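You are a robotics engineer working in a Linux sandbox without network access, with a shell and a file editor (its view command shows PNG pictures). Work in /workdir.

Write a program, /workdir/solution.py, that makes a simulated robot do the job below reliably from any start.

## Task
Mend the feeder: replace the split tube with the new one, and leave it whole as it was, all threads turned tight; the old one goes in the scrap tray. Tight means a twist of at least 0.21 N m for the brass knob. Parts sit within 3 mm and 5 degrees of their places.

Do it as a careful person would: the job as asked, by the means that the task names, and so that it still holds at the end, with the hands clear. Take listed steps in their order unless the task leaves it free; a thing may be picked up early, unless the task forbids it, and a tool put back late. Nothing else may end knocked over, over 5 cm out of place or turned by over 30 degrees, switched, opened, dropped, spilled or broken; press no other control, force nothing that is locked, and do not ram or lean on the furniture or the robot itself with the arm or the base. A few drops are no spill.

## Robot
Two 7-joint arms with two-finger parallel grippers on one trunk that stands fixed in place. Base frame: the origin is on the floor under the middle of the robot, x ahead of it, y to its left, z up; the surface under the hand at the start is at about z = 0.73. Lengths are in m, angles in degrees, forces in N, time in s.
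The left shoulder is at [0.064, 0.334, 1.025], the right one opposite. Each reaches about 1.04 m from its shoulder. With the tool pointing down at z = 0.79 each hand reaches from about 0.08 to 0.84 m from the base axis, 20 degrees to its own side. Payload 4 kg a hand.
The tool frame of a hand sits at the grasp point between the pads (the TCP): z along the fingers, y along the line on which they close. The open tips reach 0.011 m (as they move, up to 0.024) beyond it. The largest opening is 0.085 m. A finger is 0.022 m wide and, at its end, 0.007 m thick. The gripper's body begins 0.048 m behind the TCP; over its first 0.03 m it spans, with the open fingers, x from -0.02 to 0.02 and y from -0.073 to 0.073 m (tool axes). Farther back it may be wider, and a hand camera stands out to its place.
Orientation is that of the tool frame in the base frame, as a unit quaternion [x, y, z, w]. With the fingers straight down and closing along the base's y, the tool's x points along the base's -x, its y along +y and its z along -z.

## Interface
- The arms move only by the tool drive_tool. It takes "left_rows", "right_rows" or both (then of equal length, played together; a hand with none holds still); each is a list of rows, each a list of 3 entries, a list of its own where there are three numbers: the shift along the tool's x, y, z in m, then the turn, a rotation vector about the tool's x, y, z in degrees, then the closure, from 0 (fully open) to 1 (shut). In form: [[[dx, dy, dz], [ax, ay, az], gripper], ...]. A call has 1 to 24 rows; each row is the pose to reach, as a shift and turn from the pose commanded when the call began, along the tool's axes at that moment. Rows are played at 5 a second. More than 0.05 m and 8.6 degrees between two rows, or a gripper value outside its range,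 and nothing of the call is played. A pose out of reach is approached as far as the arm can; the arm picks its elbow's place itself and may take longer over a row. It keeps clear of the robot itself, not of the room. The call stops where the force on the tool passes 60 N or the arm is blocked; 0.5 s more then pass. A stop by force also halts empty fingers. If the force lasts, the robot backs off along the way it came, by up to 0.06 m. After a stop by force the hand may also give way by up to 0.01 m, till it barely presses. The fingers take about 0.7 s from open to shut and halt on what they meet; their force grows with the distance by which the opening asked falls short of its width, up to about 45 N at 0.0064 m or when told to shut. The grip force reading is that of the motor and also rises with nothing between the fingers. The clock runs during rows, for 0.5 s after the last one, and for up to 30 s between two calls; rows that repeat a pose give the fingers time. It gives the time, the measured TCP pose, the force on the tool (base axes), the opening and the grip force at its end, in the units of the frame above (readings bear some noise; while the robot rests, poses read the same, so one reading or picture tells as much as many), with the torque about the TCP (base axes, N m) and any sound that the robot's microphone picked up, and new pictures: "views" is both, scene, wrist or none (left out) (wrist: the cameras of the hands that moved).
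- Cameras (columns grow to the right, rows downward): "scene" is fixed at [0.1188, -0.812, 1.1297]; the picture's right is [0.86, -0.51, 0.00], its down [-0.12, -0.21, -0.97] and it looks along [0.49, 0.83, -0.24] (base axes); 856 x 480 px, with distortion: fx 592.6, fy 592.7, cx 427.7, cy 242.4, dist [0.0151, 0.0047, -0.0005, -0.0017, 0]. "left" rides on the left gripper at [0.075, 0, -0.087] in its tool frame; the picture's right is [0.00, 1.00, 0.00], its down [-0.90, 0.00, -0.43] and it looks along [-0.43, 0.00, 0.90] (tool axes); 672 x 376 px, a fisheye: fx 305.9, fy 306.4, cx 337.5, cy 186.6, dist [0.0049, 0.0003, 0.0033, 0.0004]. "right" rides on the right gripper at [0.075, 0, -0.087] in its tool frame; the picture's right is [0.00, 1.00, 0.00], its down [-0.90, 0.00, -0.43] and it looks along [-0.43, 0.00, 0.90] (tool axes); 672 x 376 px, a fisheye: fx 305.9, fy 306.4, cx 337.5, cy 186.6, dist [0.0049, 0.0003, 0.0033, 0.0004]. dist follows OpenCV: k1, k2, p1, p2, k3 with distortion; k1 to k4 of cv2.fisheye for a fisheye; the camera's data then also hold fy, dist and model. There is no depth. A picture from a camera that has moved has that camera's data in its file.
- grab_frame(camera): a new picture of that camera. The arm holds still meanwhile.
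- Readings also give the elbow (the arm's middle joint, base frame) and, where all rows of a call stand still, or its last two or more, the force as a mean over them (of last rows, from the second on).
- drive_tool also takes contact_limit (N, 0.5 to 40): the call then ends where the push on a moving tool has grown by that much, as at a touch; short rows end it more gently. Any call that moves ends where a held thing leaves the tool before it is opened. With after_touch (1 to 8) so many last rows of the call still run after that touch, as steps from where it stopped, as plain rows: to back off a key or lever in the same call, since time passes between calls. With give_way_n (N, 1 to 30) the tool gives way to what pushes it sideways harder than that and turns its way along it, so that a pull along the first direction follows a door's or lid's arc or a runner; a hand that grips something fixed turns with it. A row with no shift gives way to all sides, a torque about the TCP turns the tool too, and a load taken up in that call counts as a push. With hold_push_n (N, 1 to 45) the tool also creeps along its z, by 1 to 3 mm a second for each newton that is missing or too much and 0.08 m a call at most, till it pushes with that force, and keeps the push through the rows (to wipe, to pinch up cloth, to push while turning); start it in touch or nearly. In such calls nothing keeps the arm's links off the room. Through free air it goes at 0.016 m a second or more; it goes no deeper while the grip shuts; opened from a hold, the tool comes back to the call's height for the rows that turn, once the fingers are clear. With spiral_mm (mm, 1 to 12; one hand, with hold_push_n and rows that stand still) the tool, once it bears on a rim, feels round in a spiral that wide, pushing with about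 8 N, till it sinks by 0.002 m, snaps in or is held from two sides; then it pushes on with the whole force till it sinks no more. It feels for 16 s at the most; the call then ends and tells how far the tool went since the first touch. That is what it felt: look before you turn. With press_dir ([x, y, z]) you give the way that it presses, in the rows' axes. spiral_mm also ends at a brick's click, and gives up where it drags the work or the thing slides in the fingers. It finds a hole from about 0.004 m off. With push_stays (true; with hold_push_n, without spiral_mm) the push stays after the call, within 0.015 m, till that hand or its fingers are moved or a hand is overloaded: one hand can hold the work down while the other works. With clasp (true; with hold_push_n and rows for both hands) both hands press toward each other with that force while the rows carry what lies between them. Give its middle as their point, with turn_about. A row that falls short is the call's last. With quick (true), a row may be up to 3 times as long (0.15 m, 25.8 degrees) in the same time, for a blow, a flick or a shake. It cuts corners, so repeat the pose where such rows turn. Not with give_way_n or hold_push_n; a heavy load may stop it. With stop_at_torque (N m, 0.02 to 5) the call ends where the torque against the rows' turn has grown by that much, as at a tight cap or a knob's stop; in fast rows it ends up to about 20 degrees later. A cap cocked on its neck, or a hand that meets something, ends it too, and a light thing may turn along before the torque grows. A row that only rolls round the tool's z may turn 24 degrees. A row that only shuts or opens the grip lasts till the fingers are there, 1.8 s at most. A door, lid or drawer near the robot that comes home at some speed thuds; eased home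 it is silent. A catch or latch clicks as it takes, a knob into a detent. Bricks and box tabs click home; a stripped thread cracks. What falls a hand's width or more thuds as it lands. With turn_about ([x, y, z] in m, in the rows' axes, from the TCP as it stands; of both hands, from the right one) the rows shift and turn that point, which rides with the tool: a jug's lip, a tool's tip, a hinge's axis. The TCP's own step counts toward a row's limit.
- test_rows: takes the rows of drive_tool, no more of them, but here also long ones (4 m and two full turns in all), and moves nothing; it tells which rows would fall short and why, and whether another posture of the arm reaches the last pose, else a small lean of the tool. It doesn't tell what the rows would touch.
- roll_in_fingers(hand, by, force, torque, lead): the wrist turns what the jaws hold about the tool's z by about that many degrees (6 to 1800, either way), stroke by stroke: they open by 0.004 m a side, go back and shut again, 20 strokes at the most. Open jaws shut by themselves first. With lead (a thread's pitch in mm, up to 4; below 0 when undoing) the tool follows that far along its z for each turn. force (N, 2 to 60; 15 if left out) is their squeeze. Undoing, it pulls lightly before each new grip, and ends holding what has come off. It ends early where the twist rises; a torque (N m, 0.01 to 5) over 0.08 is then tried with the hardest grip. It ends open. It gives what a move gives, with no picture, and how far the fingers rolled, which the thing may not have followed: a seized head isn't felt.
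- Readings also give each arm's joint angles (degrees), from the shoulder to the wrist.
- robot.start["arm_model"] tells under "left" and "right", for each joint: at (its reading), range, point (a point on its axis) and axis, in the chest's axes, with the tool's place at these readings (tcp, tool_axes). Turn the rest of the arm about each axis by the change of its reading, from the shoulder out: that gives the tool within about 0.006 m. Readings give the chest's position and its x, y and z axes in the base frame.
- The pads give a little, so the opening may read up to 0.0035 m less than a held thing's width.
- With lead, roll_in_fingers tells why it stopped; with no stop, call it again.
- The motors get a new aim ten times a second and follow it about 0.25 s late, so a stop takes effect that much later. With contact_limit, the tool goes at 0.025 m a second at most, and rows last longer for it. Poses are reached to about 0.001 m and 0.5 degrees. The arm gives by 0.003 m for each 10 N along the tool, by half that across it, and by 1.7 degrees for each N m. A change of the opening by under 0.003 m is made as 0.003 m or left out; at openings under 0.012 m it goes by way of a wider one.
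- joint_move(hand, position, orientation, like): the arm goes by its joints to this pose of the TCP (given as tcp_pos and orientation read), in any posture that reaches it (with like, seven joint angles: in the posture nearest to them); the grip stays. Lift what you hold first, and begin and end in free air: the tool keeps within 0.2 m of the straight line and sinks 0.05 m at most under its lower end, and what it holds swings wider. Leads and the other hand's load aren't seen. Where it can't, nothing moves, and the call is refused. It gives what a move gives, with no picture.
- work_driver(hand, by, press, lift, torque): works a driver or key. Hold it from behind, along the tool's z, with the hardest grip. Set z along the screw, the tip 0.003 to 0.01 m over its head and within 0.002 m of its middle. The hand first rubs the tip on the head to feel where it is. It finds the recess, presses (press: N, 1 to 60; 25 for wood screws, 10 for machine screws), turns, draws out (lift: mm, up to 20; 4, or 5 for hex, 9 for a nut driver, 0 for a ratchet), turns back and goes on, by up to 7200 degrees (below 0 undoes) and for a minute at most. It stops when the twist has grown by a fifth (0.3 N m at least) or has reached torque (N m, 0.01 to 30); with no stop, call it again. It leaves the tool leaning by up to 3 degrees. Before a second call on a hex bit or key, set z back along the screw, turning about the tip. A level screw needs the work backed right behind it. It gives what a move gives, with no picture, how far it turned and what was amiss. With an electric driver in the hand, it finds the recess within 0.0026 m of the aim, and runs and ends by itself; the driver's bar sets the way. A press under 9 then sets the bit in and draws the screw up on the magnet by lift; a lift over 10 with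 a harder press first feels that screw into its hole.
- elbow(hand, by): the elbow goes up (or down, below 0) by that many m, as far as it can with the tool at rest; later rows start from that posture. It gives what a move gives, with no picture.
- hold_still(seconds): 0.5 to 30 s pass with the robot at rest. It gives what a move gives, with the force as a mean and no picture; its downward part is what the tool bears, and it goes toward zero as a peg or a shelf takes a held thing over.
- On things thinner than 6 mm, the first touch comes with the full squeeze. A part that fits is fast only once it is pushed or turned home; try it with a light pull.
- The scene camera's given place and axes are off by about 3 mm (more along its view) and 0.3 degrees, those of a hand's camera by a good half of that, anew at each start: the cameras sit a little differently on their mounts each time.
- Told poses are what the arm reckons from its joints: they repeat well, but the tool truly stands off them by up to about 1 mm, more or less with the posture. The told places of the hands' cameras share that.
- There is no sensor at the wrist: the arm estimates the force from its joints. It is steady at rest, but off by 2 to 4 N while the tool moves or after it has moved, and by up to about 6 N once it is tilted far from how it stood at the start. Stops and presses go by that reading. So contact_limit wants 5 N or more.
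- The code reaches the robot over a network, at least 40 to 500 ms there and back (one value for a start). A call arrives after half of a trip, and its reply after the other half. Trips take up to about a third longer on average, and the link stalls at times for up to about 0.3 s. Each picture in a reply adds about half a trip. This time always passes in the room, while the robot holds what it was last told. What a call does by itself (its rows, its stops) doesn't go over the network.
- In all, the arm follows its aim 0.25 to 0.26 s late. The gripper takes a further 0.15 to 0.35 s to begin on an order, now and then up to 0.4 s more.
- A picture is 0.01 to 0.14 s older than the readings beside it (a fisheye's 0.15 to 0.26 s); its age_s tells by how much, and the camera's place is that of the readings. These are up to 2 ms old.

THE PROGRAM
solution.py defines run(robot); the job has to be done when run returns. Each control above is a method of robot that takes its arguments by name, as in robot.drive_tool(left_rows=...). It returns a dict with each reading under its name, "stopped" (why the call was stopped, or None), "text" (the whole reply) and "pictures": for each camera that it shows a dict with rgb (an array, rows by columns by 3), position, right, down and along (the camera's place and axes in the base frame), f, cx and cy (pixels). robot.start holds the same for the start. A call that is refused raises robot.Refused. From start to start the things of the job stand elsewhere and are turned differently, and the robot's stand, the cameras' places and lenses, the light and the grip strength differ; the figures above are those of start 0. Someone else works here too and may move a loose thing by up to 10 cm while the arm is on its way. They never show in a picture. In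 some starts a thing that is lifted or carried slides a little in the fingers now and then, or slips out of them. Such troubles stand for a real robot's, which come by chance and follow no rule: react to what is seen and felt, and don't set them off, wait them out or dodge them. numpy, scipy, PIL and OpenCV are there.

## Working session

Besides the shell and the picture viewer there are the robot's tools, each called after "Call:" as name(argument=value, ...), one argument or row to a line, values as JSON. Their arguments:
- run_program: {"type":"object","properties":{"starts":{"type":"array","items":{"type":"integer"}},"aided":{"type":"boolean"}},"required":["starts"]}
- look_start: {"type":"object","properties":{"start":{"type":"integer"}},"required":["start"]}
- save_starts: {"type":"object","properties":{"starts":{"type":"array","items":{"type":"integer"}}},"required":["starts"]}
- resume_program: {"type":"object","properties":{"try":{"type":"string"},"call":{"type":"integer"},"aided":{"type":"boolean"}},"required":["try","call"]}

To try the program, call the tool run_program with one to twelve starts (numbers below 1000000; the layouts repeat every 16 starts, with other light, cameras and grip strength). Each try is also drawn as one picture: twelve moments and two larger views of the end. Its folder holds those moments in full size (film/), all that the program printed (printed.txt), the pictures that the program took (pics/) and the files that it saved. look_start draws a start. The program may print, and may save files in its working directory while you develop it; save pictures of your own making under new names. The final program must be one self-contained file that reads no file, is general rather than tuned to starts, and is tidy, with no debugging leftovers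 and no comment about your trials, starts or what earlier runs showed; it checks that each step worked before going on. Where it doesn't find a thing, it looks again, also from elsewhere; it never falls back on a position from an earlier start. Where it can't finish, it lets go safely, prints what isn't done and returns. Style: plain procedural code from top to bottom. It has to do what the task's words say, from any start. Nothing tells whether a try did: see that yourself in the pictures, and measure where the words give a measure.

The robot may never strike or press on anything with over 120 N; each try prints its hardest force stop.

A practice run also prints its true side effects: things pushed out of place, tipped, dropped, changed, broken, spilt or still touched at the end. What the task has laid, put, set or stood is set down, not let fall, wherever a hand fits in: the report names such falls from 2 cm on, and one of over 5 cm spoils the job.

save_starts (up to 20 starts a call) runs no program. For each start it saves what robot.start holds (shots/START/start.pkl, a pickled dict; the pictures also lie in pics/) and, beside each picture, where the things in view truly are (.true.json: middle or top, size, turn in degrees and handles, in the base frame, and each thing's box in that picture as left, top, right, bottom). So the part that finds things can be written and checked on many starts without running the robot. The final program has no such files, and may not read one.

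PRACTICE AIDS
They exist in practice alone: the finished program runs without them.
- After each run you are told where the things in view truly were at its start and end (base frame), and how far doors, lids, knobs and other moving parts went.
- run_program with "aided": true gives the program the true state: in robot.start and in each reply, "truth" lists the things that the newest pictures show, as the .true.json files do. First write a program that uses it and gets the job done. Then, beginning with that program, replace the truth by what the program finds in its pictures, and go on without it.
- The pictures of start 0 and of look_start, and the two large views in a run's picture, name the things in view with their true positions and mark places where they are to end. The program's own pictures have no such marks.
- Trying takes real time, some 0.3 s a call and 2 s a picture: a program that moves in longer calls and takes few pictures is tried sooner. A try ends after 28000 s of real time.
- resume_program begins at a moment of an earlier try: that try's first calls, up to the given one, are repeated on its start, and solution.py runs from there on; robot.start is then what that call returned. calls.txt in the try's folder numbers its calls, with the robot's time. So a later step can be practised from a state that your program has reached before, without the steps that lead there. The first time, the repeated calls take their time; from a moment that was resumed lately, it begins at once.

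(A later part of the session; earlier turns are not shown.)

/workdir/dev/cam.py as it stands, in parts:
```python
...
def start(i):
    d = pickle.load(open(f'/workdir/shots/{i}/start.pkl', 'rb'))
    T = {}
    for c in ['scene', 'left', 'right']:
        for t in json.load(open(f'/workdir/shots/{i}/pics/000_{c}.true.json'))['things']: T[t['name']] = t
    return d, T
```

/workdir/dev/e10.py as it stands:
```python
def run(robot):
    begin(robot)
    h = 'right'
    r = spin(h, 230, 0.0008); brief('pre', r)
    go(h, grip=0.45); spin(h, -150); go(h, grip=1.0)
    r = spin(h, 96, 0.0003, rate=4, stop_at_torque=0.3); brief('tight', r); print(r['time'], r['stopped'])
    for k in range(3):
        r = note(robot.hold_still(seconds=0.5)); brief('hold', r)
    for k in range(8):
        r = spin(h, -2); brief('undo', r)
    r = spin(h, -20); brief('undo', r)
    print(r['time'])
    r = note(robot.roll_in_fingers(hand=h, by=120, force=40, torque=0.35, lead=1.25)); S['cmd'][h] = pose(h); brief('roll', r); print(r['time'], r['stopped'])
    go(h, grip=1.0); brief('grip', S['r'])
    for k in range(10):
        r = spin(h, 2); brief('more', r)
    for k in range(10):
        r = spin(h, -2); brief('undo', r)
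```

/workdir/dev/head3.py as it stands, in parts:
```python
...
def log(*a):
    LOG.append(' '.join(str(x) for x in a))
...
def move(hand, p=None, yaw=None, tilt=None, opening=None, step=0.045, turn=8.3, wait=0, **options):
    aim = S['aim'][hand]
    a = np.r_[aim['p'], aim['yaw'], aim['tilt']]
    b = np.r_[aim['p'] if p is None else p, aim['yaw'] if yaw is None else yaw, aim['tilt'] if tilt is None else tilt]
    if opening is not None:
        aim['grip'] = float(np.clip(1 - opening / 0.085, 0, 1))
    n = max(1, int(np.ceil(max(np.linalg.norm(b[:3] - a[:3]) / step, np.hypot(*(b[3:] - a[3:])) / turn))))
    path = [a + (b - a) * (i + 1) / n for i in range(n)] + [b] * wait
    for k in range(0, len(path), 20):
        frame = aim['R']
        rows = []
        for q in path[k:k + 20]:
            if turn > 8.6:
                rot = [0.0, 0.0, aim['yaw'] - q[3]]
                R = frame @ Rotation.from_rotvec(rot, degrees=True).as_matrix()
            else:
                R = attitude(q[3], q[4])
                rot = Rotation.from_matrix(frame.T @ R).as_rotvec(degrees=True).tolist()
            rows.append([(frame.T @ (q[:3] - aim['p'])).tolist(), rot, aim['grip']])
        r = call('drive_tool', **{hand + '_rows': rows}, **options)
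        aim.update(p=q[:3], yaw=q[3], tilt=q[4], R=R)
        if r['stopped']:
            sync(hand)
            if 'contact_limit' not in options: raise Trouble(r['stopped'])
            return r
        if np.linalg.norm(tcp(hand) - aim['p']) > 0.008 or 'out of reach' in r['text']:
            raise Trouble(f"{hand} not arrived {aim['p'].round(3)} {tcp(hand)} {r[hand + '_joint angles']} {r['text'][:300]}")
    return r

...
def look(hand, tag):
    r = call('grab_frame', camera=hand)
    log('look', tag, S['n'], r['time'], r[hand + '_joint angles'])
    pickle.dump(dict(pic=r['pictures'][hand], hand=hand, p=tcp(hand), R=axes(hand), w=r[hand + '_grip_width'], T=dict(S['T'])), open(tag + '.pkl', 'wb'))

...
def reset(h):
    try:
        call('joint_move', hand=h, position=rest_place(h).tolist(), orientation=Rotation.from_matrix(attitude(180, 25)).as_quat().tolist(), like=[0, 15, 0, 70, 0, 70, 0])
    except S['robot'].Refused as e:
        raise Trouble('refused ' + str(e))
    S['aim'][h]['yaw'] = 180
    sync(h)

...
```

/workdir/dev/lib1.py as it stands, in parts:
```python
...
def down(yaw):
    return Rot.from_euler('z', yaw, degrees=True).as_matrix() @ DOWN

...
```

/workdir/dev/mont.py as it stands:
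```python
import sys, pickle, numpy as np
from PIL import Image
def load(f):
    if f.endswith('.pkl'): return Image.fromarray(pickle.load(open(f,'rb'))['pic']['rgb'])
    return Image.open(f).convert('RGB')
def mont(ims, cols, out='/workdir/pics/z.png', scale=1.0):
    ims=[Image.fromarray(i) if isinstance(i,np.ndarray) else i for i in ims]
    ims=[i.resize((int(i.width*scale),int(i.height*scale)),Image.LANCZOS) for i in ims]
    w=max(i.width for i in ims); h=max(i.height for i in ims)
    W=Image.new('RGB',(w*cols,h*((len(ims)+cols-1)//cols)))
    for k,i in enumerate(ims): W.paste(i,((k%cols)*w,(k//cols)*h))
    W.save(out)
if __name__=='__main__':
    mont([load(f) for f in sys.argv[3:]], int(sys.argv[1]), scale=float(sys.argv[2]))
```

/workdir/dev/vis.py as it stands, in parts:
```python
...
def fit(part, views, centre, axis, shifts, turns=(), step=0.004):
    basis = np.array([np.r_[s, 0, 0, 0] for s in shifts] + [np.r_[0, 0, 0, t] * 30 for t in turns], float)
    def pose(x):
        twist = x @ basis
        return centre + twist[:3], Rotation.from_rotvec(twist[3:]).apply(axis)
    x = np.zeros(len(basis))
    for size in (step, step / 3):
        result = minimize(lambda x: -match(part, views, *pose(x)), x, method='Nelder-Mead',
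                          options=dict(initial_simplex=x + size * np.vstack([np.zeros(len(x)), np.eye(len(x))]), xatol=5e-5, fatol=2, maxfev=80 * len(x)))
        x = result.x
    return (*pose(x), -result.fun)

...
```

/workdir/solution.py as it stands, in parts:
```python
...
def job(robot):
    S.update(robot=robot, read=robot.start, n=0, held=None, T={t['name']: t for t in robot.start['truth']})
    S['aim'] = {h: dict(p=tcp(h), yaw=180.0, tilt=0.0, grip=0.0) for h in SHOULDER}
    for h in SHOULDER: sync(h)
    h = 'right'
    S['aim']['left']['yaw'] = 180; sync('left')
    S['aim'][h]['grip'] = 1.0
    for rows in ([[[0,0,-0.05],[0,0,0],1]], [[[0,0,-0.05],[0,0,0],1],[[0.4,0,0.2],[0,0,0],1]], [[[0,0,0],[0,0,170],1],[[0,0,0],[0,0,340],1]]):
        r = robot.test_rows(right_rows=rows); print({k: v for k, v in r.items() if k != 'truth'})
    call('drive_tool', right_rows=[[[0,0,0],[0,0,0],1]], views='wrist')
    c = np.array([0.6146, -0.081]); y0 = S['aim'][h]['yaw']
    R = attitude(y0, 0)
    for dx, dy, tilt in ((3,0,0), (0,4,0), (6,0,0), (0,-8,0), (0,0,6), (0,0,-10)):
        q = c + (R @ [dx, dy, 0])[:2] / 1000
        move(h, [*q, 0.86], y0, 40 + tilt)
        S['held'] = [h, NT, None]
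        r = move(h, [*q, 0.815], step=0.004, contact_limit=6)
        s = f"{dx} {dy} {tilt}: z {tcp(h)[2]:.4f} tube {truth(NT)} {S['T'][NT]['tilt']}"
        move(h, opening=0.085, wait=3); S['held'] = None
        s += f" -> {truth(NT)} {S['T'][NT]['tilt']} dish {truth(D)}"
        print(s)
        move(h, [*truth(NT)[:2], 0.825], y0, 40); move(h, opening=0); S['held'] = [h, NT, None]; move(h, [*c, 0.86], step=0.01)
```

View /workdir/pics/z.png

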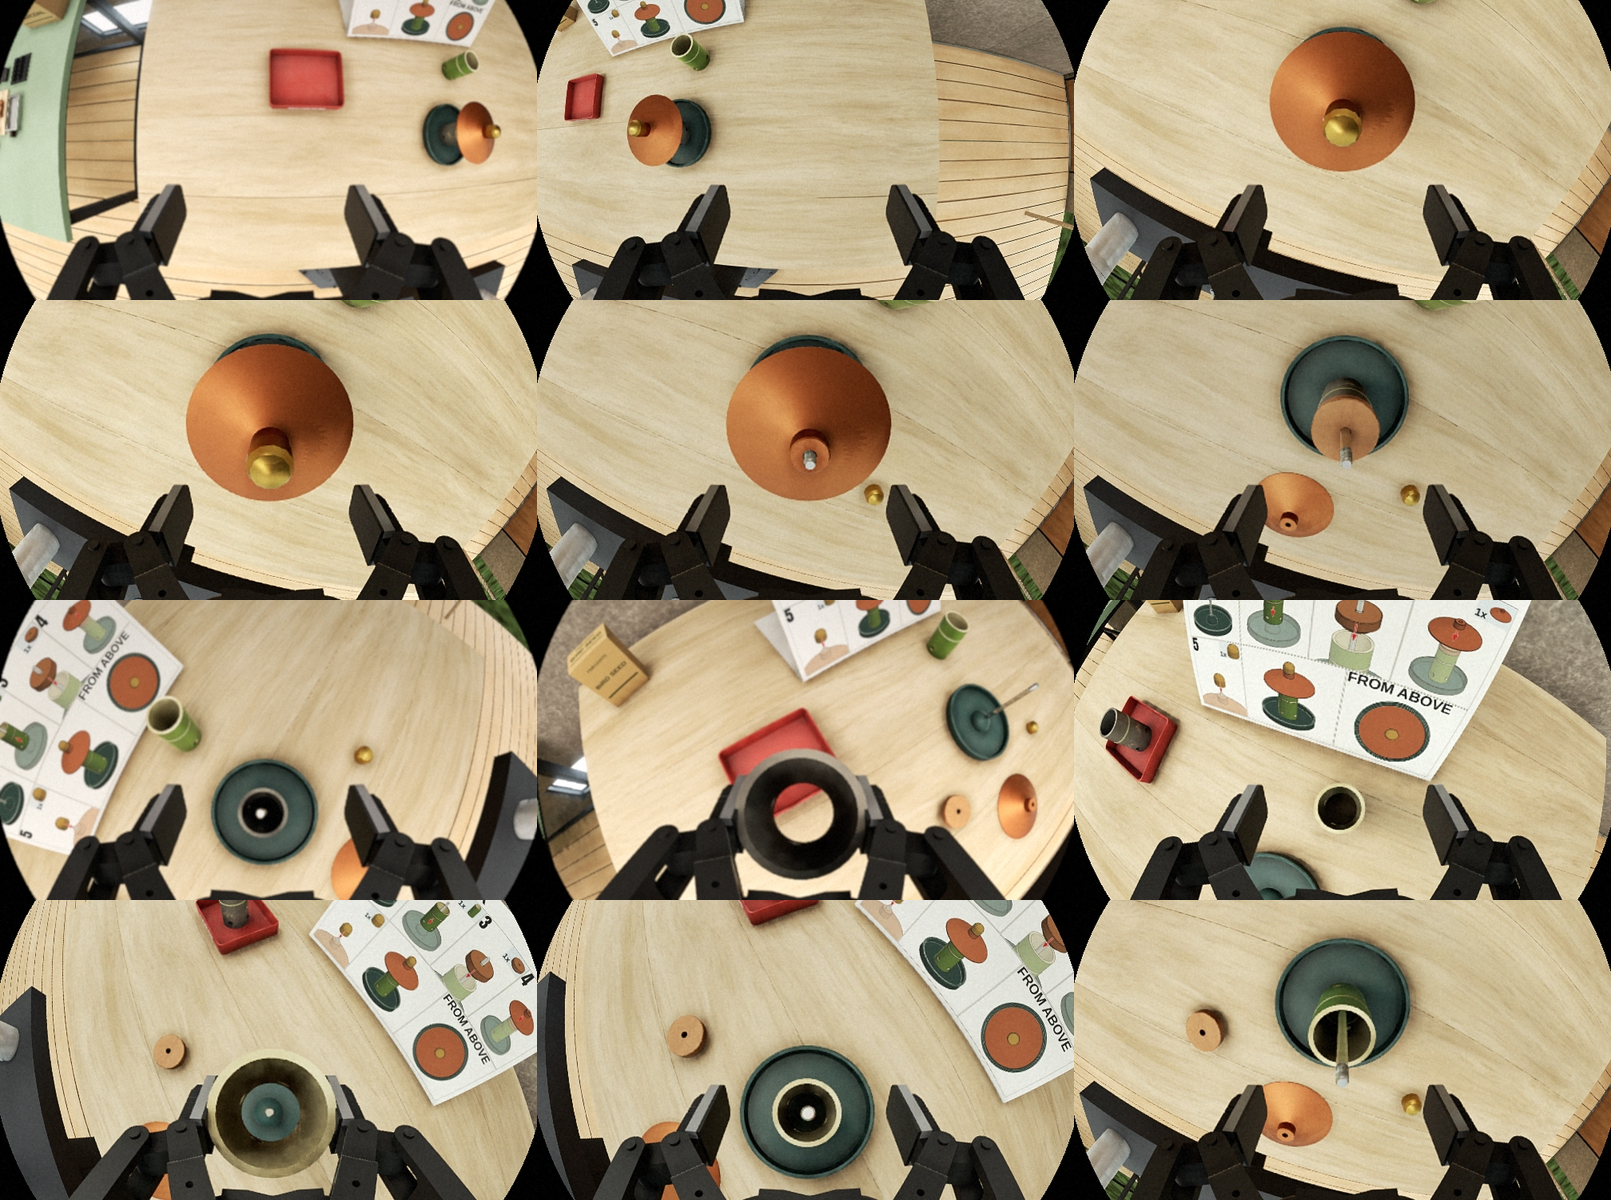

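```bash
cd /workdir; python3 - <<'E'
import json,pickle,numpy as np
for s in range(16):
    T={}
    for c in ('scene','left','right'):
        d=json.load(open(f'shots/{s}/pics/000_{c}.true.json'))
        if isinstance(d,dict): d=d.get('things',d)
        for t in d: T[t['name']]=t
    if s==0:
        for t in T.values(): print(t)
    st=pickle.load(open(f'shots/{s}/start.pkl','rb'))
    f=lambda n:[round(x,2) for x in T[n].get('centre',T[n].get('top'))[:2]] if n in T else None
    print(s,f('feeder dish'),f('new tube'),f('feeder scrap'),T.get('feeder scrap',{}).get('yaw'),'dish yaw',T['feeder dish'].get('yaw'),'old',T['split tube'].get('yaw'),'new',T['new tube'].get('yaw'),'roof',T['copper roof'].get('yaw'),np.round(st['left_tcp_pos'],2),np.round(st['right_tcp_pos'],2))
E
```

```text
{'name': 'feeder dish', 'centre': [0.581, -0.167, 0.819], 'size': [0.16, 0.156, 0.178], 'yaw': -157.0, 'tilt': 0, 'foot_top_z': [0.73, 0.908], 'box': [416, 137, 495, 217]}
{'name': 'new tube', 'centre': [0.538, -0.373, 0.78], 'size': [0.056, 0.056, 0.1], 'yaw': 92.0, 'tilt': 0, 'foot_top_z': [0.73, 0.83], 'box': [333, 140, 372, 193]}
{'name': 'copper roof', 'centre': [0.581, -0.167, 0.875], 'size': [0.14, 0.14, 0.042], 'yaw': -157.0, 'tilt': 0, 'foot_top_z': [0.854, 0.896], 'box': [439, 168, 517, 246]}
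{'name': 'brass knob', 'centre': [0.581, -0.167, 0.909], 'size': [0.03, 0.03, 0.027], 'yaw': -157.0, 'tilt': 0, 'foot_top_z': [0.896, 0.923], 'box': [482, 214, 504, 238]}
{'name': 'split tube', 'centre': [0.581, -0.167, 0.79], 'size': [0.056, 0.056, 0.1], 'yaw': -157.0, 'tilt': 0, 'foot_top_z': [0.74, 0.84], 'box': [444, 166, 470, 192]}
{'name': 'feeder scrap', 'top': [0.63, 0.2, 0.734], 'size': [0.154, 0.124], 'yaw': -90.0}
0 [0.58, -0.17] [0.54, -0.37] [0.63, 0.2] -90.0 dish yaw -157.0 old -157.0 new 92.0 roof -157.0 [0.37 0.05 1.18] [ 0.43 -0.4   1.16]
1 [0.51, 0.07] [0.52, -0.1] [0.63, 0.3] -90.0 dish yaw -78.0 old -78.0 new 131.0 roof -78.0 [0.44 0.32 1.11] [ 0.45 -0.1   1.09]
2 [0.53, -0.07] [0.49, -0.25] [0.63, 0.3] -90.0 dish yaw -79.0 old -79.0 new 12.0 roof -79.0 [0.43 0.15 1.1 ] [ 0.38 -0.25  1.15]
3 [0.65, 0.03] [0.64, -0.2] [0.73, 0.25] -90.0 dish yaw -138.0 old -138.0 new 147.0 roof -138.0 [0.4  0.23 1.14] [ 0.36 -0.11  1.16]
4 [0.61, -0.08] [0.79, -0.12] [0.73, 0.3] -90.0 dish yaw -164.0 old -164.0 new 178.0 roof -164.0 [0.43 0.17 1.14] [ 0.48 -0.25  1.08]
5 [0.64, 0.06] [0.62, -0.14] [0.68, 0.35] -90.0 dish yaw -139.0 old -139.0 new -14.0 roof -139.0 [0.4  0.22 1.14] [ 0.36 -0.1   1.16]
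6 [0.48, -0.07] [0.64, -0.39] [0.63, 0.15] -90.0 dish yaw -111.0 old -111.0 new 8.0 roof -111.0 [0.45 0.09 1.11] [ 0.39 -0.25  1.17]
7 [0.55, -0.14] [0.73, -0.21] [0.68, 0.2] -90.0 dish yaw -151.0 old -151.0 new -132.0 roof -151.0 [0.45 0.08 1.11] [ 0.43 -0.33  1.11]
8 [0.51, -0.1] [0.49, -0.34] [0.63, 0.25] -90.0 dish yaw -150.0 old -150.0 new -4.0 roof -150.0 [0.45 0.1  1.1 ] [ 0.47 -0.37  1.08]
9 [0.52, -0.14] [0.68, -0.16] [0.63, 0.15] -90.0 dish yaw -67.0 old -67.0 new 37.0 roof -67.0 [0.36 0.1  1.14] [ 0.4  -0.23  1.17]
10 [0.6, -0.03] [0.55, -0.2] [0.63, 0.25] -90.0 dish yaw -106.0 old -106.0 new -128.0 roof -106.0 [0.43 0.15 1.12] [ 0.47 -0.27  1.08]
11 [0.6, -0.22] [0.46, -0.3] [0.63, 0.2] -90.0 dish yaw -85.0 old -85.0 new 6.0 roof -85.0 [0.37 0.07 1.14] [ 0.41 -0.36  1.16]
12 [0.68, -0.07] [0.63, -0.26] [0.63, 0.25] -90.0 dish yaw -96.0 old -96.0 new -63.0 roof -96.0 [0.43 0.17 1.07] [ 0.4  -0.22  1.1 ]
13 [0.7, -0.17] [0.56, -0.2] [0.73, 0.15] -90.0 dish yaw -94.0 old -94.0 new -69.0 roof -94.0 [0.46 0.06 1.13] [ 0.39 -0.24  1.14]
14 [0.72, -0.18] [0.67, -0.43] [0.73, 0.15] -90.0 dish yaw -4.0 old -4.0 new 66.0 roof -4.0 [0.46 0.05 1.16] [ 0.38 -0.26  1.16]
15 [0.54, -0.06] [0.7, -0.1] [0.63, 0.25] -90.0 dish yaw -77.0 old -77.0 new 41.0 roof -77.0 [0.44 0.12 1.11] [ 0.35 -0.14  1.17]
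```

```bash
cd /workdir; cat runs/01[5-9]_*/log.txt runs/020*/log.txt runs/01[5-9]_*/printed.txt runs/020*/printed.txt 2>/dev/null | grep -a "  !\|stop" | sed -E 's/[-0-9.]+/N/g' | sort | uniq -c | sort -rn | head -14 | cut -c1-420; python3 - <<'E'
import pickle,numpy as np
st=pickle.load(open('shots/0/start.pkl','rb'))
print([k for k in st])
m=st['arm_model']['right']
print(m.keys() if isinstance(m,dict) else type(m))
for j in m['joints']: print(j)
E
grep -al roll_in_fingers runs/00*/solution.py | head -5; ls runs/017_start20/film
```

```text
      7   ! N N ['the right tool went since the first touch: [N, N, N]', 'stopped in row N (right hand): it sank and bears again, or is held from two sides; the commanded pose is now the measured one']
      6   ! N N ['fingers rolled: N', 'strokes: N', 'stopped: the twist at the wrist rose to the torque asked for']
      5 TROUBLE N stopped in row N (right hand): the held thing left the tool; the commanded pose is now the measured one
      5 N N N: z N F [N, N, N] knob [ N N  N] N dish [ N N  N] N> spiral [ N N  N] [ N N  N] [ N N  N] ['time: N', "right joints allow a turn about the tool's z of: [N, N]", 'the right tool went since the first touch: [N, N, N]', 'stopped in row N (right hand): it sank and bears again, or is held from two sides; the commanded pose is now the measured one']
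      5   ! N N ['heard: thud', 'stopped in row N (right hand): the held thing left the tool; the commanded pose is now the measured one']
      2 TROUBLE N stopped in row N (left hand): the held thing left the tool; the commanded pose is now the measured one
      2   ! N N ['stopped in row N (right hand): the held thing left the tool; the commanded pose is now the measured one']
      2   ! N N ['right hand out of reach, approached as far as the arm can: row N (row N: joint N at its end (N is at the shoulder); short by N m and N degrees)']
      1 {'stopped': None, 'text': 'right hand would fall short: row N (row N: joint N at its end (N is at the shoulder); short by N m and N degrees; no clear posture reaches the last pose from here)', 'right hand would fall short': 'row N (row N: joint N at its end (N is at the shoulder); short by N m and N degrees; no clear posture reaches the last pose from here)', 'pictures': {}}
      1 {'stopped': None, 'text': 'right hand would fall short: row N (row N: joint N at its end (N is at the shoulder); short by N m and N degrees; another posture of the arm reaches the last pose)', 'right hand would fall short': 'row N (row N: joint N at its end (N is at the shoulder); short by N m and N degrees; another posture of the arm reaches the last pose)', 'pictures': {}}
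      1 {'stopped': None, 'text': 'every row is in reach', 'every row is in reach': '', 'pictures': {}}
      1 trouble N stopped in row N (right hand): the held thing left the tool; [ N N  N] [N N N] N
      1 trouble N stopped in row N (right hand): the held thing left the tool; [ N N  N] [ N N  N] N
      1 N N N: z N F [N, N, N] knob [ N N  N] N dish [ N N  N] N> spiral [ N N  N  ] [ N N  N] [ N N  N] ['time: N', "right joints allow a turn about the tool's z of: [N, N]", 'the right tool went since the first touch: [N, N, N]', 'stopped in row N (right hand): it sank and bears again, or is held from two sides; the commanded pose is now the measured one']
['stopped', 'text', 'time', 'left_tcp_pos', 'left_orientation', 'left_ft_force', 'left_moment', 'left_grip_width', 'left_grasp_force', 'left_joint angles', 'left_elbow', 'right_tcp_pos', 'right_orientation', 'right_ft_force', 'right_moment', 'right_grip_width', 'right_grasp_force', 'right_joint angles', 'right_elbow', 'chest position', 'chest axes', 'pictures', 'arm_model']
dict_keys(['at', 'range', 'point', 'axis', 'slides', 'tcp', 'tool_axes'])
runs/002_start0/solution.py
runs/003_start0/solution.py
00_0s.png
01_27s.png
02_49s.png
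03_76s.png
04_102s.png
05_121s.png
06_151s.png
07_179s.png
08_223s.png
09_279s.png
10_331s.png
11_409s.pngTraceback (most recent call last):
  File "<stdin>", line 6, in <module>
KeyError: 'joints'
```

```bash
cd /workdir; python3 - <<'E'
import pickle,numpy as np
st=pickle.load(open('shots/0/start.pkl','rb'))
m=st['arm_model']['right']
for k in m: print(k,np.round(m[k],3).tolist())
E
grep -a "roll_in\|fingers rolled" runs/002_start0/solution.py runs/003_start0/solution.py runs/002_start0/printed.txt runs/003_start0/printed.txt | cut -c1-330 | head; grep -a -h "stopped" runs/00[2-9]_*/printed.txt runs/01[0-4]_*/printed.txt | grep -a -o "stopped in row[^;]*" | sed -E 's/[-0-9.]+/N/g' | sort | uniq -c; cat dev/e9.py | head -60; python3 dev/mont.py 2 0.9 runs/017_start20/film/01_27s.png runs/017_start20/film/05_121s.png runs/017_start20/film/06_151s.png runs/017_start20/film/07_179s.png
```

```text
at [47.13, 18.55, 82.81, 78.1, -18.65, 98.94, -147.71]
range [[-175.0, 175.0], [-126.0, 126.0], [-175.0, 175.0], [2.0, 145.0], [-175.0, 175.0], [-117.0, 117.0], [-175.0, 175.0]]
point [[0.06, -0.33, -0.128], [0.064, -0.334, 0.0], [0.114, -0.289, 0.2], [0.163, -0.235, 0.397], [0.341, -0.34, 0.428], [0.429, -0.396, 0.444], [0.43, -0.396, 0.277]]
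axis [[0.0, 0.0, 1.0], [-0.733, 0.68, 0.0], [-0.216, -0.233, -0.948], [0.548, 0.775, -0.316], [-0.835, 0.527, -0.156], [0.534, 0.846, 0.0], [-0.001, 0.0, 1.0]]
runs/002_start0/solution.py:    r = note(robot.roll_in_fingers(hand='right', by=-90, force=40, lead=-1.5))
runs/003_start0/solution.py:        r = note(robot.roll_in_fingers(hand='right', by=-360, force=30, lead=-1.5))
runs/002_start0/printed.txt:fingers rolled: -90.0
runs/002_start0/printed.txt:dict_keys(['stopped', 'text', 'time', 'left_tcp_pos', 'left_orientation', 'left_ft_force', 'left_mean force', 'left_moment', 'left_grip_width', 'left_grasp_force', 'left_joint angles', 'left_elbow', 'right_tcp_pos', 'right_orientation', 'right_ft_force', 'right_mean force', 'right_moment', 'right_grip
runs/003_start0/printed.txt:    ['fingers rolled: -360.0', 'strokes: 4']
runs/003_start0/printed.txt:    ['fingers rolled: -360.0', 'strokes: 4']
runs/003_start0/printed.txt:    ['fingers rolled: -360.0', 'strokes: 4']
runs/003_start0/printed.txt:    ['fingers rolled: -360.0', 'strokes: 4']
runs/003_start0/printed.txt:    ['fingers rolled: -360.0', 'strokes: 4']
runs/003_start0/printed.txt:    ['fingers rolled: -360.0', 'strokes: 4']
      1 stopped in row N (left hand): the arm was blocked
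      3 stopped in row N (left hand): the arm was blocked (hand on something outside)
      1 stopped in row N (left hand): the force on the tool changed by as much as was asked
      3 stopped in row N (left hand): the force on the tool passed its limit at N N (the readings are from after the stop)
      1 stopped in row N (left hand): the held thing left the tool
      2 stopped in row N (right hand): the arm was blocked (arm near the robot's body)
      5 stopped in row N (right hand): the arm was blocked (hand on something outside)
      1 stopped in row N (right hand): the arm was blocked (hand on the robot's body)
      7 stopped in row N (right hand): the force on the tool changed by as much as was asked
      6 stopped in row N (right hand): the force on the tool passed its limit at N N (the readings are from after the stop)
      1 stopped in row N (right hand): the held thing left the tool
      2 stopped in row N (right hand): the torque grew by the amount asked

def run(robot):
    begin(robot)
    h = 'right'
    p = S['cmd'][h][0].copy()
    r = go(h, p + [0, 0, 0.003], hold=1); brief('pull', r)
    r = go(h, p - [0, 0, 0.001], hold=1); brief('back', r)
    go(h, grip=0.45); spin(h, 250); go(h, grip=1.0)
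    for k in range(3):
        r = spin(h, -80); brief('ccw', r)
    r = go(h, p + [0, 0, 0.003], hold=1); brief('pull', r)
    r = go(h, p - [0, 0, 0.001], hold=1); brief('back', r)
    r = spin(h, 20); brief('cw', r)
    r = go(h, p + [0, 0, 0.003], hold=1); brief('pull', r)
    r = go(h, p - [0, 0, 0.001], hold=1); brief('back', r)
    r = spin(h, 60); brief('cw', r)
    r = go(h, p + [0, 0, 0.003], hold=1); brief('pull', r)
    r = go(h, p + [0, 0, 0.006], hold=1); brief('pull', r)
    r = go(h, p - [0, 0, 0.001], hold=1); brief('back', r)
    go(h, grip=0.45); spin(h, 150); go(h, grip=1.0)
    for k in range(4):
        r = spin(h, -50); brief('ccw', r)
    r = go(h, p + [0, 0, 0.003], hold=1); brief('pull', r)Traceback (most recent call last):
  File "<stdin>", line 4, in <module>
    return _wrapfunc(a, 'round', decimals=decimals, out=out)
    return _wrapit(obj, method, *args, **kwds)
    result = getattr(arr, method)(*args, **kwds)
numpy._core._exceptions._UFuncOutputCastingError: Cannot cast ufunc 'multiply' output from dtype('float64') to dtype('bool') with casting rule 'same_kind'
```

View /workdir/pics/z.png

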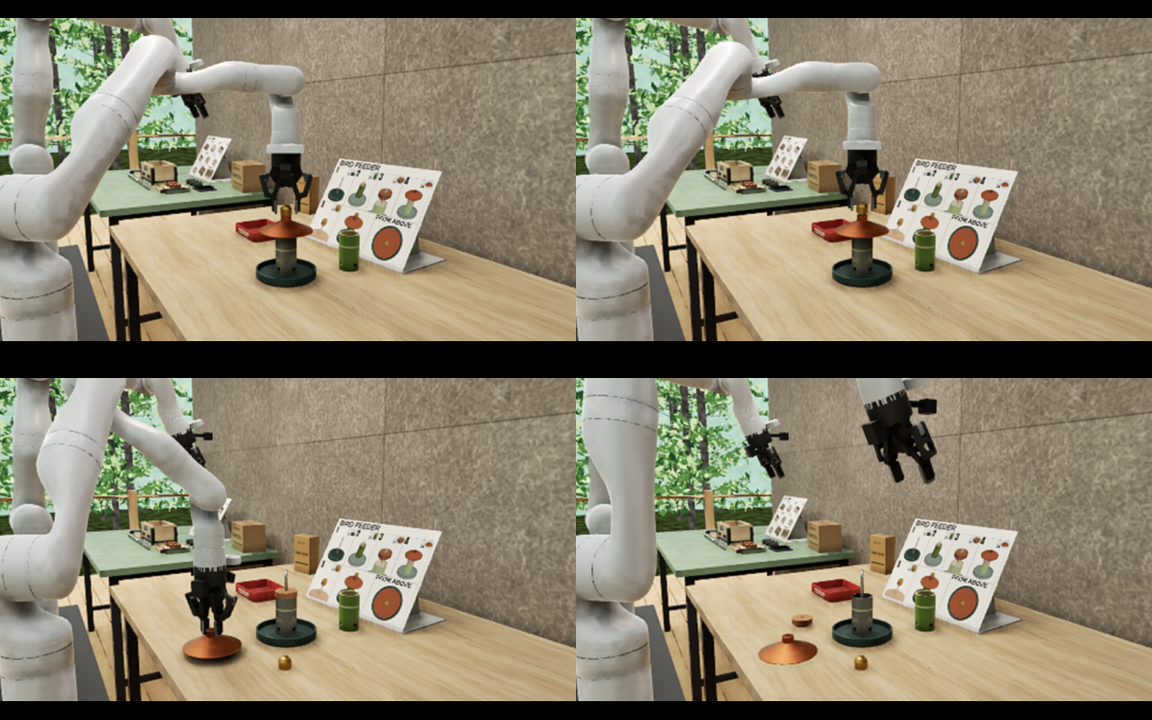

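```bash
cd /workdir; cat > dev/final.py <<'E'
"""Mend the bird feeder: take it apart, scrap the split tube and rebuild it round the new one."""
import cv2
import numpy as np
from scipy.optimize import minimize
from scipy.spatial.transform import Rotation

X, Y, UP = np.eye(3)
TABLE = 0.73
TRAVEL = 0.96       # an empty hand clears everything at this height
ARM = 0.72          # farthest way from shoulder to wrist
WRIST = 0.31        # from the wrist to the grasp point
OPEN = 0.085
SHOULDER = {'left': np.array([0.064, 0.334, 1.025]), 'right': np.array([0.064, -0.334, 1.025])}
SIDE = {'left': 1, 'right': -1}
PITCH = 0.00125     # of the knob's thread
THREAD = 2160       # degrees from tight to free
STROKE = 290        # degrees that the wrist turns in one go

# Map of the table, for heights and for colours seen from above.
CELL = 0.004
GRID = np.mgrid[0.1:1.1:CELL, -0.76:0.76:CELL].transpose(1, 2, 0)

# outline: (radius, height over the foot); seat: height of the foot on the feeder;
# hold: height over the foot where the pads cross the axis; past: how far the tips go beyond that point;
# tilt: lean of the hand with which the part goes over the rod.
TUBE = dict(outline=[(0.028, 0.0), (0.028, 0.05), (0.028, 0.1)],
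            seat=0.01, hold=0.085, past=0.02, width=0.055, opening=0.08, tilt=40)
PARTS = {
    'dish': dict(outline=[(0.078, 0.0), (0.08, 0.025)], colours=['dish'], seat=0.0),
    'split tube': dict(TUBE, colours=['grey', 'dark']),
    'new tube': dict(TUBE, colours=['green', 'bore', 'dark']),
    'collar': dict(outline=[(0.02, 0.0), (0.0285, 0.008), (0.0285, 0.022)], colours=['wood', 'copper', 'dark'],
                   seat=0.102, hold=0.019, past=0.008, width=0.056, opening=0.078, tilt=0),
    'roof': dict(outline=[(0.07, 0.0), (0.07, 0.002), (0.014, 0.028), (0.014, 0.042)], colours=['copper', 'wood'],
                 seat=0.124, hold=0.036, past=0.008, width=0.0275, opening=0.046, tilt=0),
    'knob': dict(outline=[(0.0148, 0.0), (0.0148, 0.016), (0.0135, 0.019), (0.01, 0.023), (0.005, 0.0263), (0.001, 0.027)],
                 colours=['brass'], seat=0.166, hold=0.011, past=0.008, width=0.029, opening=0.046, tilt=0),
}
DISH_SECTION = [(0.08, 0.025), (0.075, 0.025), (0.073, 0.004), (0.025, 0.004), (0.004, 0.035), (0.004, 0.178)]
TRAY_FLOOR, TRAY_RIM = 0.004, 0.035
BAND = 0.068        # height of the pale band on an upright tube

# Colours as (log R/G, log G/B, log G), relative to the table top.
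PALETTE = {
    'table': [(-0.02, -0.04, 0.08), (0.02, 0.03, -0.08), (0.08, 0.07, -0.42), (0.11, 0.11, -0.75)],
    'paper': [(-0.1, -0.22, 0.1), (-0.1, -0.25, -0.4)],
    'dark': [(-0.08, -0.2, -1.2), (-0.05, -0.15, -2.0), (0.0, -0.05, -2.8), (0.2, 0.1, -2.3)],
    'dish': [(-0.22, -0.1, -0.75), (-0.33, -0.11, -1.0), (-0.3, -0.08, -1.4), (-0.42, -0.09, -1.8)],
    'green': [(-0.12, 0.3, -0.35), (-0.2, 0.55, -0.65), (-0.27, 0.7, -0.9), (-0.45, 0.75, -1.25), (-0.3, 0.35, -1.4)],
    'bore': [(0.0, 0.18, -0.6), (0.02, 0.25, -1.0), (0.05, 0.25, -1.6)],
    'grey': [(0.01, 0.0, -0.8), (0.08, 0.0, -1.15), (0.15, 0.05, -1.6)],
    'copper': [(0.2, 0.26, -0.08), (0.31, 0.3, -0.3), (0.42, 0.31, -0.53), (0.52, 0.36, -0.78), (0.61, 0.45, -1.1), (0.72, 0.56, -1.5)],
    'wood': [(0.18, 0.17, -0.24), (0.24, 0.18, -0.37), (0.29, 0.18, -0.57), (0.33, 0.21, -0.85), (0.4, 0.3, -1.2)],
    'brass': [(0.04, 0.3, -0.05), (0.1, 0.48, -0.22), (0.23, 0.61, -0.6), (0.33, 0.76, -0.8), (0.4, 0.9, -1.1), (0.17, 0.65, -1.2)],
    'red': [(0.57, -0.05, -0.7), (0.75, -0.09, -1.0), (0.96, -0.03, -1.45), (1.15, 0.03, -1.85)],
}
LIKENESS = 0.45     # a part counts as seen where its outline fits at least so well

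state = {}          # the robot, the working hand, what it holds, the knob's turns, the tray and the leaflet
reading = {}        # the robot's newest readings
aims = {}           # per hand: commanded pose (x, y, z, yaw, tilt), its axes and the closure
poses = {}          # per part: centre and axis
lost = set()        # parts that have to be looked for


class Trouble(Exception):
    """A step went wrong and can be tried again."""


class Unfinished(Exception):
    """The job cannot be carried on."""


# ---------------------------------------------------------------- shapes

def turned(angle, about):
    return Rotation.from_rotvec(angle * about, degrees=True).as_matrix()


def attitude(yaw, tilt):
    """Tool axes. At yaw 180 the camera is on the far side; tilt swings the fingers toward the camera's side."""
    return turned(yaw, UP) @ np.diag([-1.0, 1.0, -1.0]) @ turned(tilt, Y)


def apart(a, b):
    return np.linalg.norm(np.asarray(a)[..., :2] - np.asarray(b)[..., :2], axis=-1)


def height(part):
    return PARTS[part]['outline'][-1][1]


def radius(part):
    return max(r for r, _ in PARTS[part]['outline'])


def revolved(outline, foot, axis):
    across = np.cross(axis, X if abs(axis[0]) < 0.9 else Y)
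    across /= np.linalg.norm(across)
    angles = np.linspace(0, 2 * np.pi, 48, endpoint=False)[:, None]
    ring = np.cos(angles) * across + np.sin(angles) * np.cross(axis, across)
    return np.vstack([foot + z * axis + r * ring for r, z in outline])


def surface(part, centre, axis, grow=0.0):
    outline = [(r + grow, z * (1 + 2 * grow / height(part)) - grow) for r, z in PARTS[part]['outline']]
    return revolved(outline, centre - axis * height(part) / 2, axis)


def solid(part, centre, axis):
    """Points all over a part."""
    corners = np.array(DISH_SECTION if part == 'dish' else [(0, 0), *PARTS[part]['outline'], (0, height(part))])
    outline = np.vstack([np.linspace(a, b, 2 + int(np.linalg.norm(b - a) / 0.005)) for a, b in zip(corners, corners[1:])])
    return revolved(outline, centre - axis * height(part) / 2, axis)


def resting(part, xy, axis, support=TABLE):
    """Centre of a part that rests on a level support."""
    return np.r_[xy[:2], support - surface(part, np.zeros(3), axis)[:, 2].min()]


def seated(part, xy):
    raised = PITCH * state['undone'] / 360 if part == 'knob' else 0.0
    return resting(part, xy, UP, TABLE + PARTS[part]['seat'] + raised)


def tip_reach(width):
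    return 0.0245 - 0.0135 * ((width - 0.012) / 0.073) ** 2


def hand_points(opening):
    """Points all through the fingers, the gripper's body, the camera and the wrist, in tool axes."""
    gap, tip = opening / 2, tip_reach(opening)
    boxes = [((-0.011, gap, tip - 0.04), (0.011, gap + 0.008, tip)),
             ((-0.02, gap, -0.05), (0.02, gap + 0.028, tip - 0.038)),
             ((-0.02, 0.0, -0.09), (0.02, gap + 0.03, -0.05)),
             ((0.03, 0.0, -0.125), (0.095, 0.025, -0.08)),
             ((-0.042, 0.0, -WRIST), (0.042, 0.042, -0.09))]
    points = [np.stack(np.meshgrid(*[np.linspace(a, b, 2 + int((b - a) / 0.01)) for a, b in zip(*box)]), -1).reshape(-1, 3)
              for box in boxes]
    return np.vstack(points + [half * [1, -1, 1] for half in points])


# ---------------------------------------------------------------- moving

def call(control, **arguments):
    try:
        reply = getattr(state['robot'], control)(**arguments)
    except state['robot'].Refused as refusal:
        raise Trouble(f'{control} was refused: {refusal}') from None
    reading.update(reply)
    return reply


def tcp(hand):
    return np.array(reading[hand + '_tcp_pos'], float)


def tool_axes(hand):
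    return Rotation.from_quat(reading[hand + '_orientation']).as_matrix()


def adopt_measured_pose(hand):
    axes, yaw = tool_axes(hand), aims[hand]['pose'][3]
    yaw += (np.degrees(np.arctan2(-axes[0, 1], axes[1, 1])) - yaw + 180) % 360 - 180
    aims[hand].update(pose=np.r_[tcp(hand), yaw, np.degrees(np.arctan2(axes[2, 0], -axes[2, 2]))], axes=axes)


def rows_along(hand, path, roll=False):
    aim, rows = aims[hand], []
    for pose in path:
        if roll:
            turn = (aim['pose'][3] - pose[3]) * UP
        else:
            turn = Rotation.from_matrix(aim['axes'].T @ attitude(*pose[3:])).as_rotvec(degrees=True)
        rows.append([((pose[:3] - aim['pose'][:3]) @ aim['axes']).tolist(), turn.tolist(), aim['closure']])
    return rows


def grip_is_lost(hand):
    return bool(state['held']) and abs(reading[hand + '_grip_width'] - PARTS[state['held']['part']]['width']) > 0.008


def move(hand, to=(), z=None, yaw=None, opening=None, step=0.04, roll=False, **options):
    """Go straight to a pose, of which the leading entries are given. Tells whether a stop asked for ended the move."""
    aim = aims[hand]
    goal = np.r_[to, aim['pose'][len(to):]]
    goal[2] = goal[2] if z is None else z
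    goal[3] = goal[3] if yaw is None else yaw
    if opening is not None:
        aim['closure'] = 1 - opening / OPEN
    way = goal - aim['pose']
    count = 1 + int(max(np.linalg.norm(way[:3]) / step, np.linalg.norm(way[3:]) / (23 if roll else 8)))
    path = np.linspace(aim['pose'], goal, count + 1)[1:]
    for stretch in np.array_split(path, 1 + count // 20):
        rows = rows_along(hand, stretch, roll)
        reply = call('drive_tool', **{hand + '_rows': rows}, **options)
        aim.update(pose=stretch[-1], axes=aim['axes'] @ turned(1, np.array(rows[-1][1])))
        stop = reply['stopped'] or ''
        short = 'out of reach' in reply['text'] or np.linalg.norm(tcp(hand) - stretch[-1][:3]) > 0.008
        if stop or short:
            adopt_measured_pose(hand)
        if grip_is_lost(hand):
            raise Trouble(f"the {state['held']['part']} slipped out of the fingers")
        if any(words in stop for words in ('as much as was asked', 'amount asked', 'two sides')):
            return True
        if stop or short:
            raise Trouble(stop or f'the {hand} hand fell short')
    return False


def lower(hand, z):
    """Go down gently. Tells whether something was met."""
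    return move(hand, z=z, step=0.005, contact_limit=6)


def settle(hand):
    """Take out what the arm stands off its aim sideways."""
    goal = aims[hand]['pose'].copy()
    for _ in range(3):
        if apart(goal, tcp(hand)) < 0.0004:
            break
        move(hand, goal[:2] + 0.7 * (goal[:2] - tcp(hand)[:2]))
        aims[hand]['pose'] = goal.copy()


def route(hand, pose, high):
    """Up, across and down to a pose."""
    here = aims[hand]['pose']
    return [np.r_[here[:2], max(here[2], high), here[3:]], np.r_[pose[:2], max(pose[2], high), pose[3:]], np.array(pose, float)]


def follow(hand, waypoints, **options):
    for pose in waypoints:
        if np.abs(pose - aims[hand]['pose']).max() > 1e-4:
            move(hand, pose, **options)


def can_follow(hand, waypoints):
    path = np.vstack([np.linspace(a, b, 7)[1:] for a, b in zip([aims[hand]['pose']] + waypoints, waypoints)])
    return 'fall short' not in call('test_rows', **{hand + '_rows': rows_along(hand, path)})['text']


def stretch_of_arm(hand, pose):
    return np.linalg.norm(pose[:3] - WRIST * attitude(*pose[3:])[:, 2] - SHOULDER[hand])


def easy_yaw(hand, xy, tilt=0):
    """The yaw in the middle of the wrist's range. A leaning hand is turned aside, out of line with the forearm."""
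    away = xy[:2] - SHOULDER[hand][:2]
    aside = np.clip(200 * (0.8 - np.linalg.norm(away)), 0, 50) if tilt > 10 else 0
    return 180 + np.degrees(np.arctan2(away[1], away[0])) - SIDE[hand] * aside


def rest_pose(hand):
    return np.array([0.55, 0.38 * SIDE[hand], 1.15, 180, 25])


def unwind(hand):
    """Go to the rest pose by the joints, with the elbow up and the wrist in the middle of its range."""
    pose = rest_pose(hand)
    call('joint_move', hand=hand, position=pose[:3].tolist(), like=[0, 15, 0, 70, 0, 70, 0],
         orientation=Rotation.from_matrix(attitude(*pose[3:])).as_quat().tolist())
    aims[hand]['pose'] = pose
    adopt_measured_pose(hand)


def is_wound_up(hand):
    joints = reading[hand + '_joint angles']
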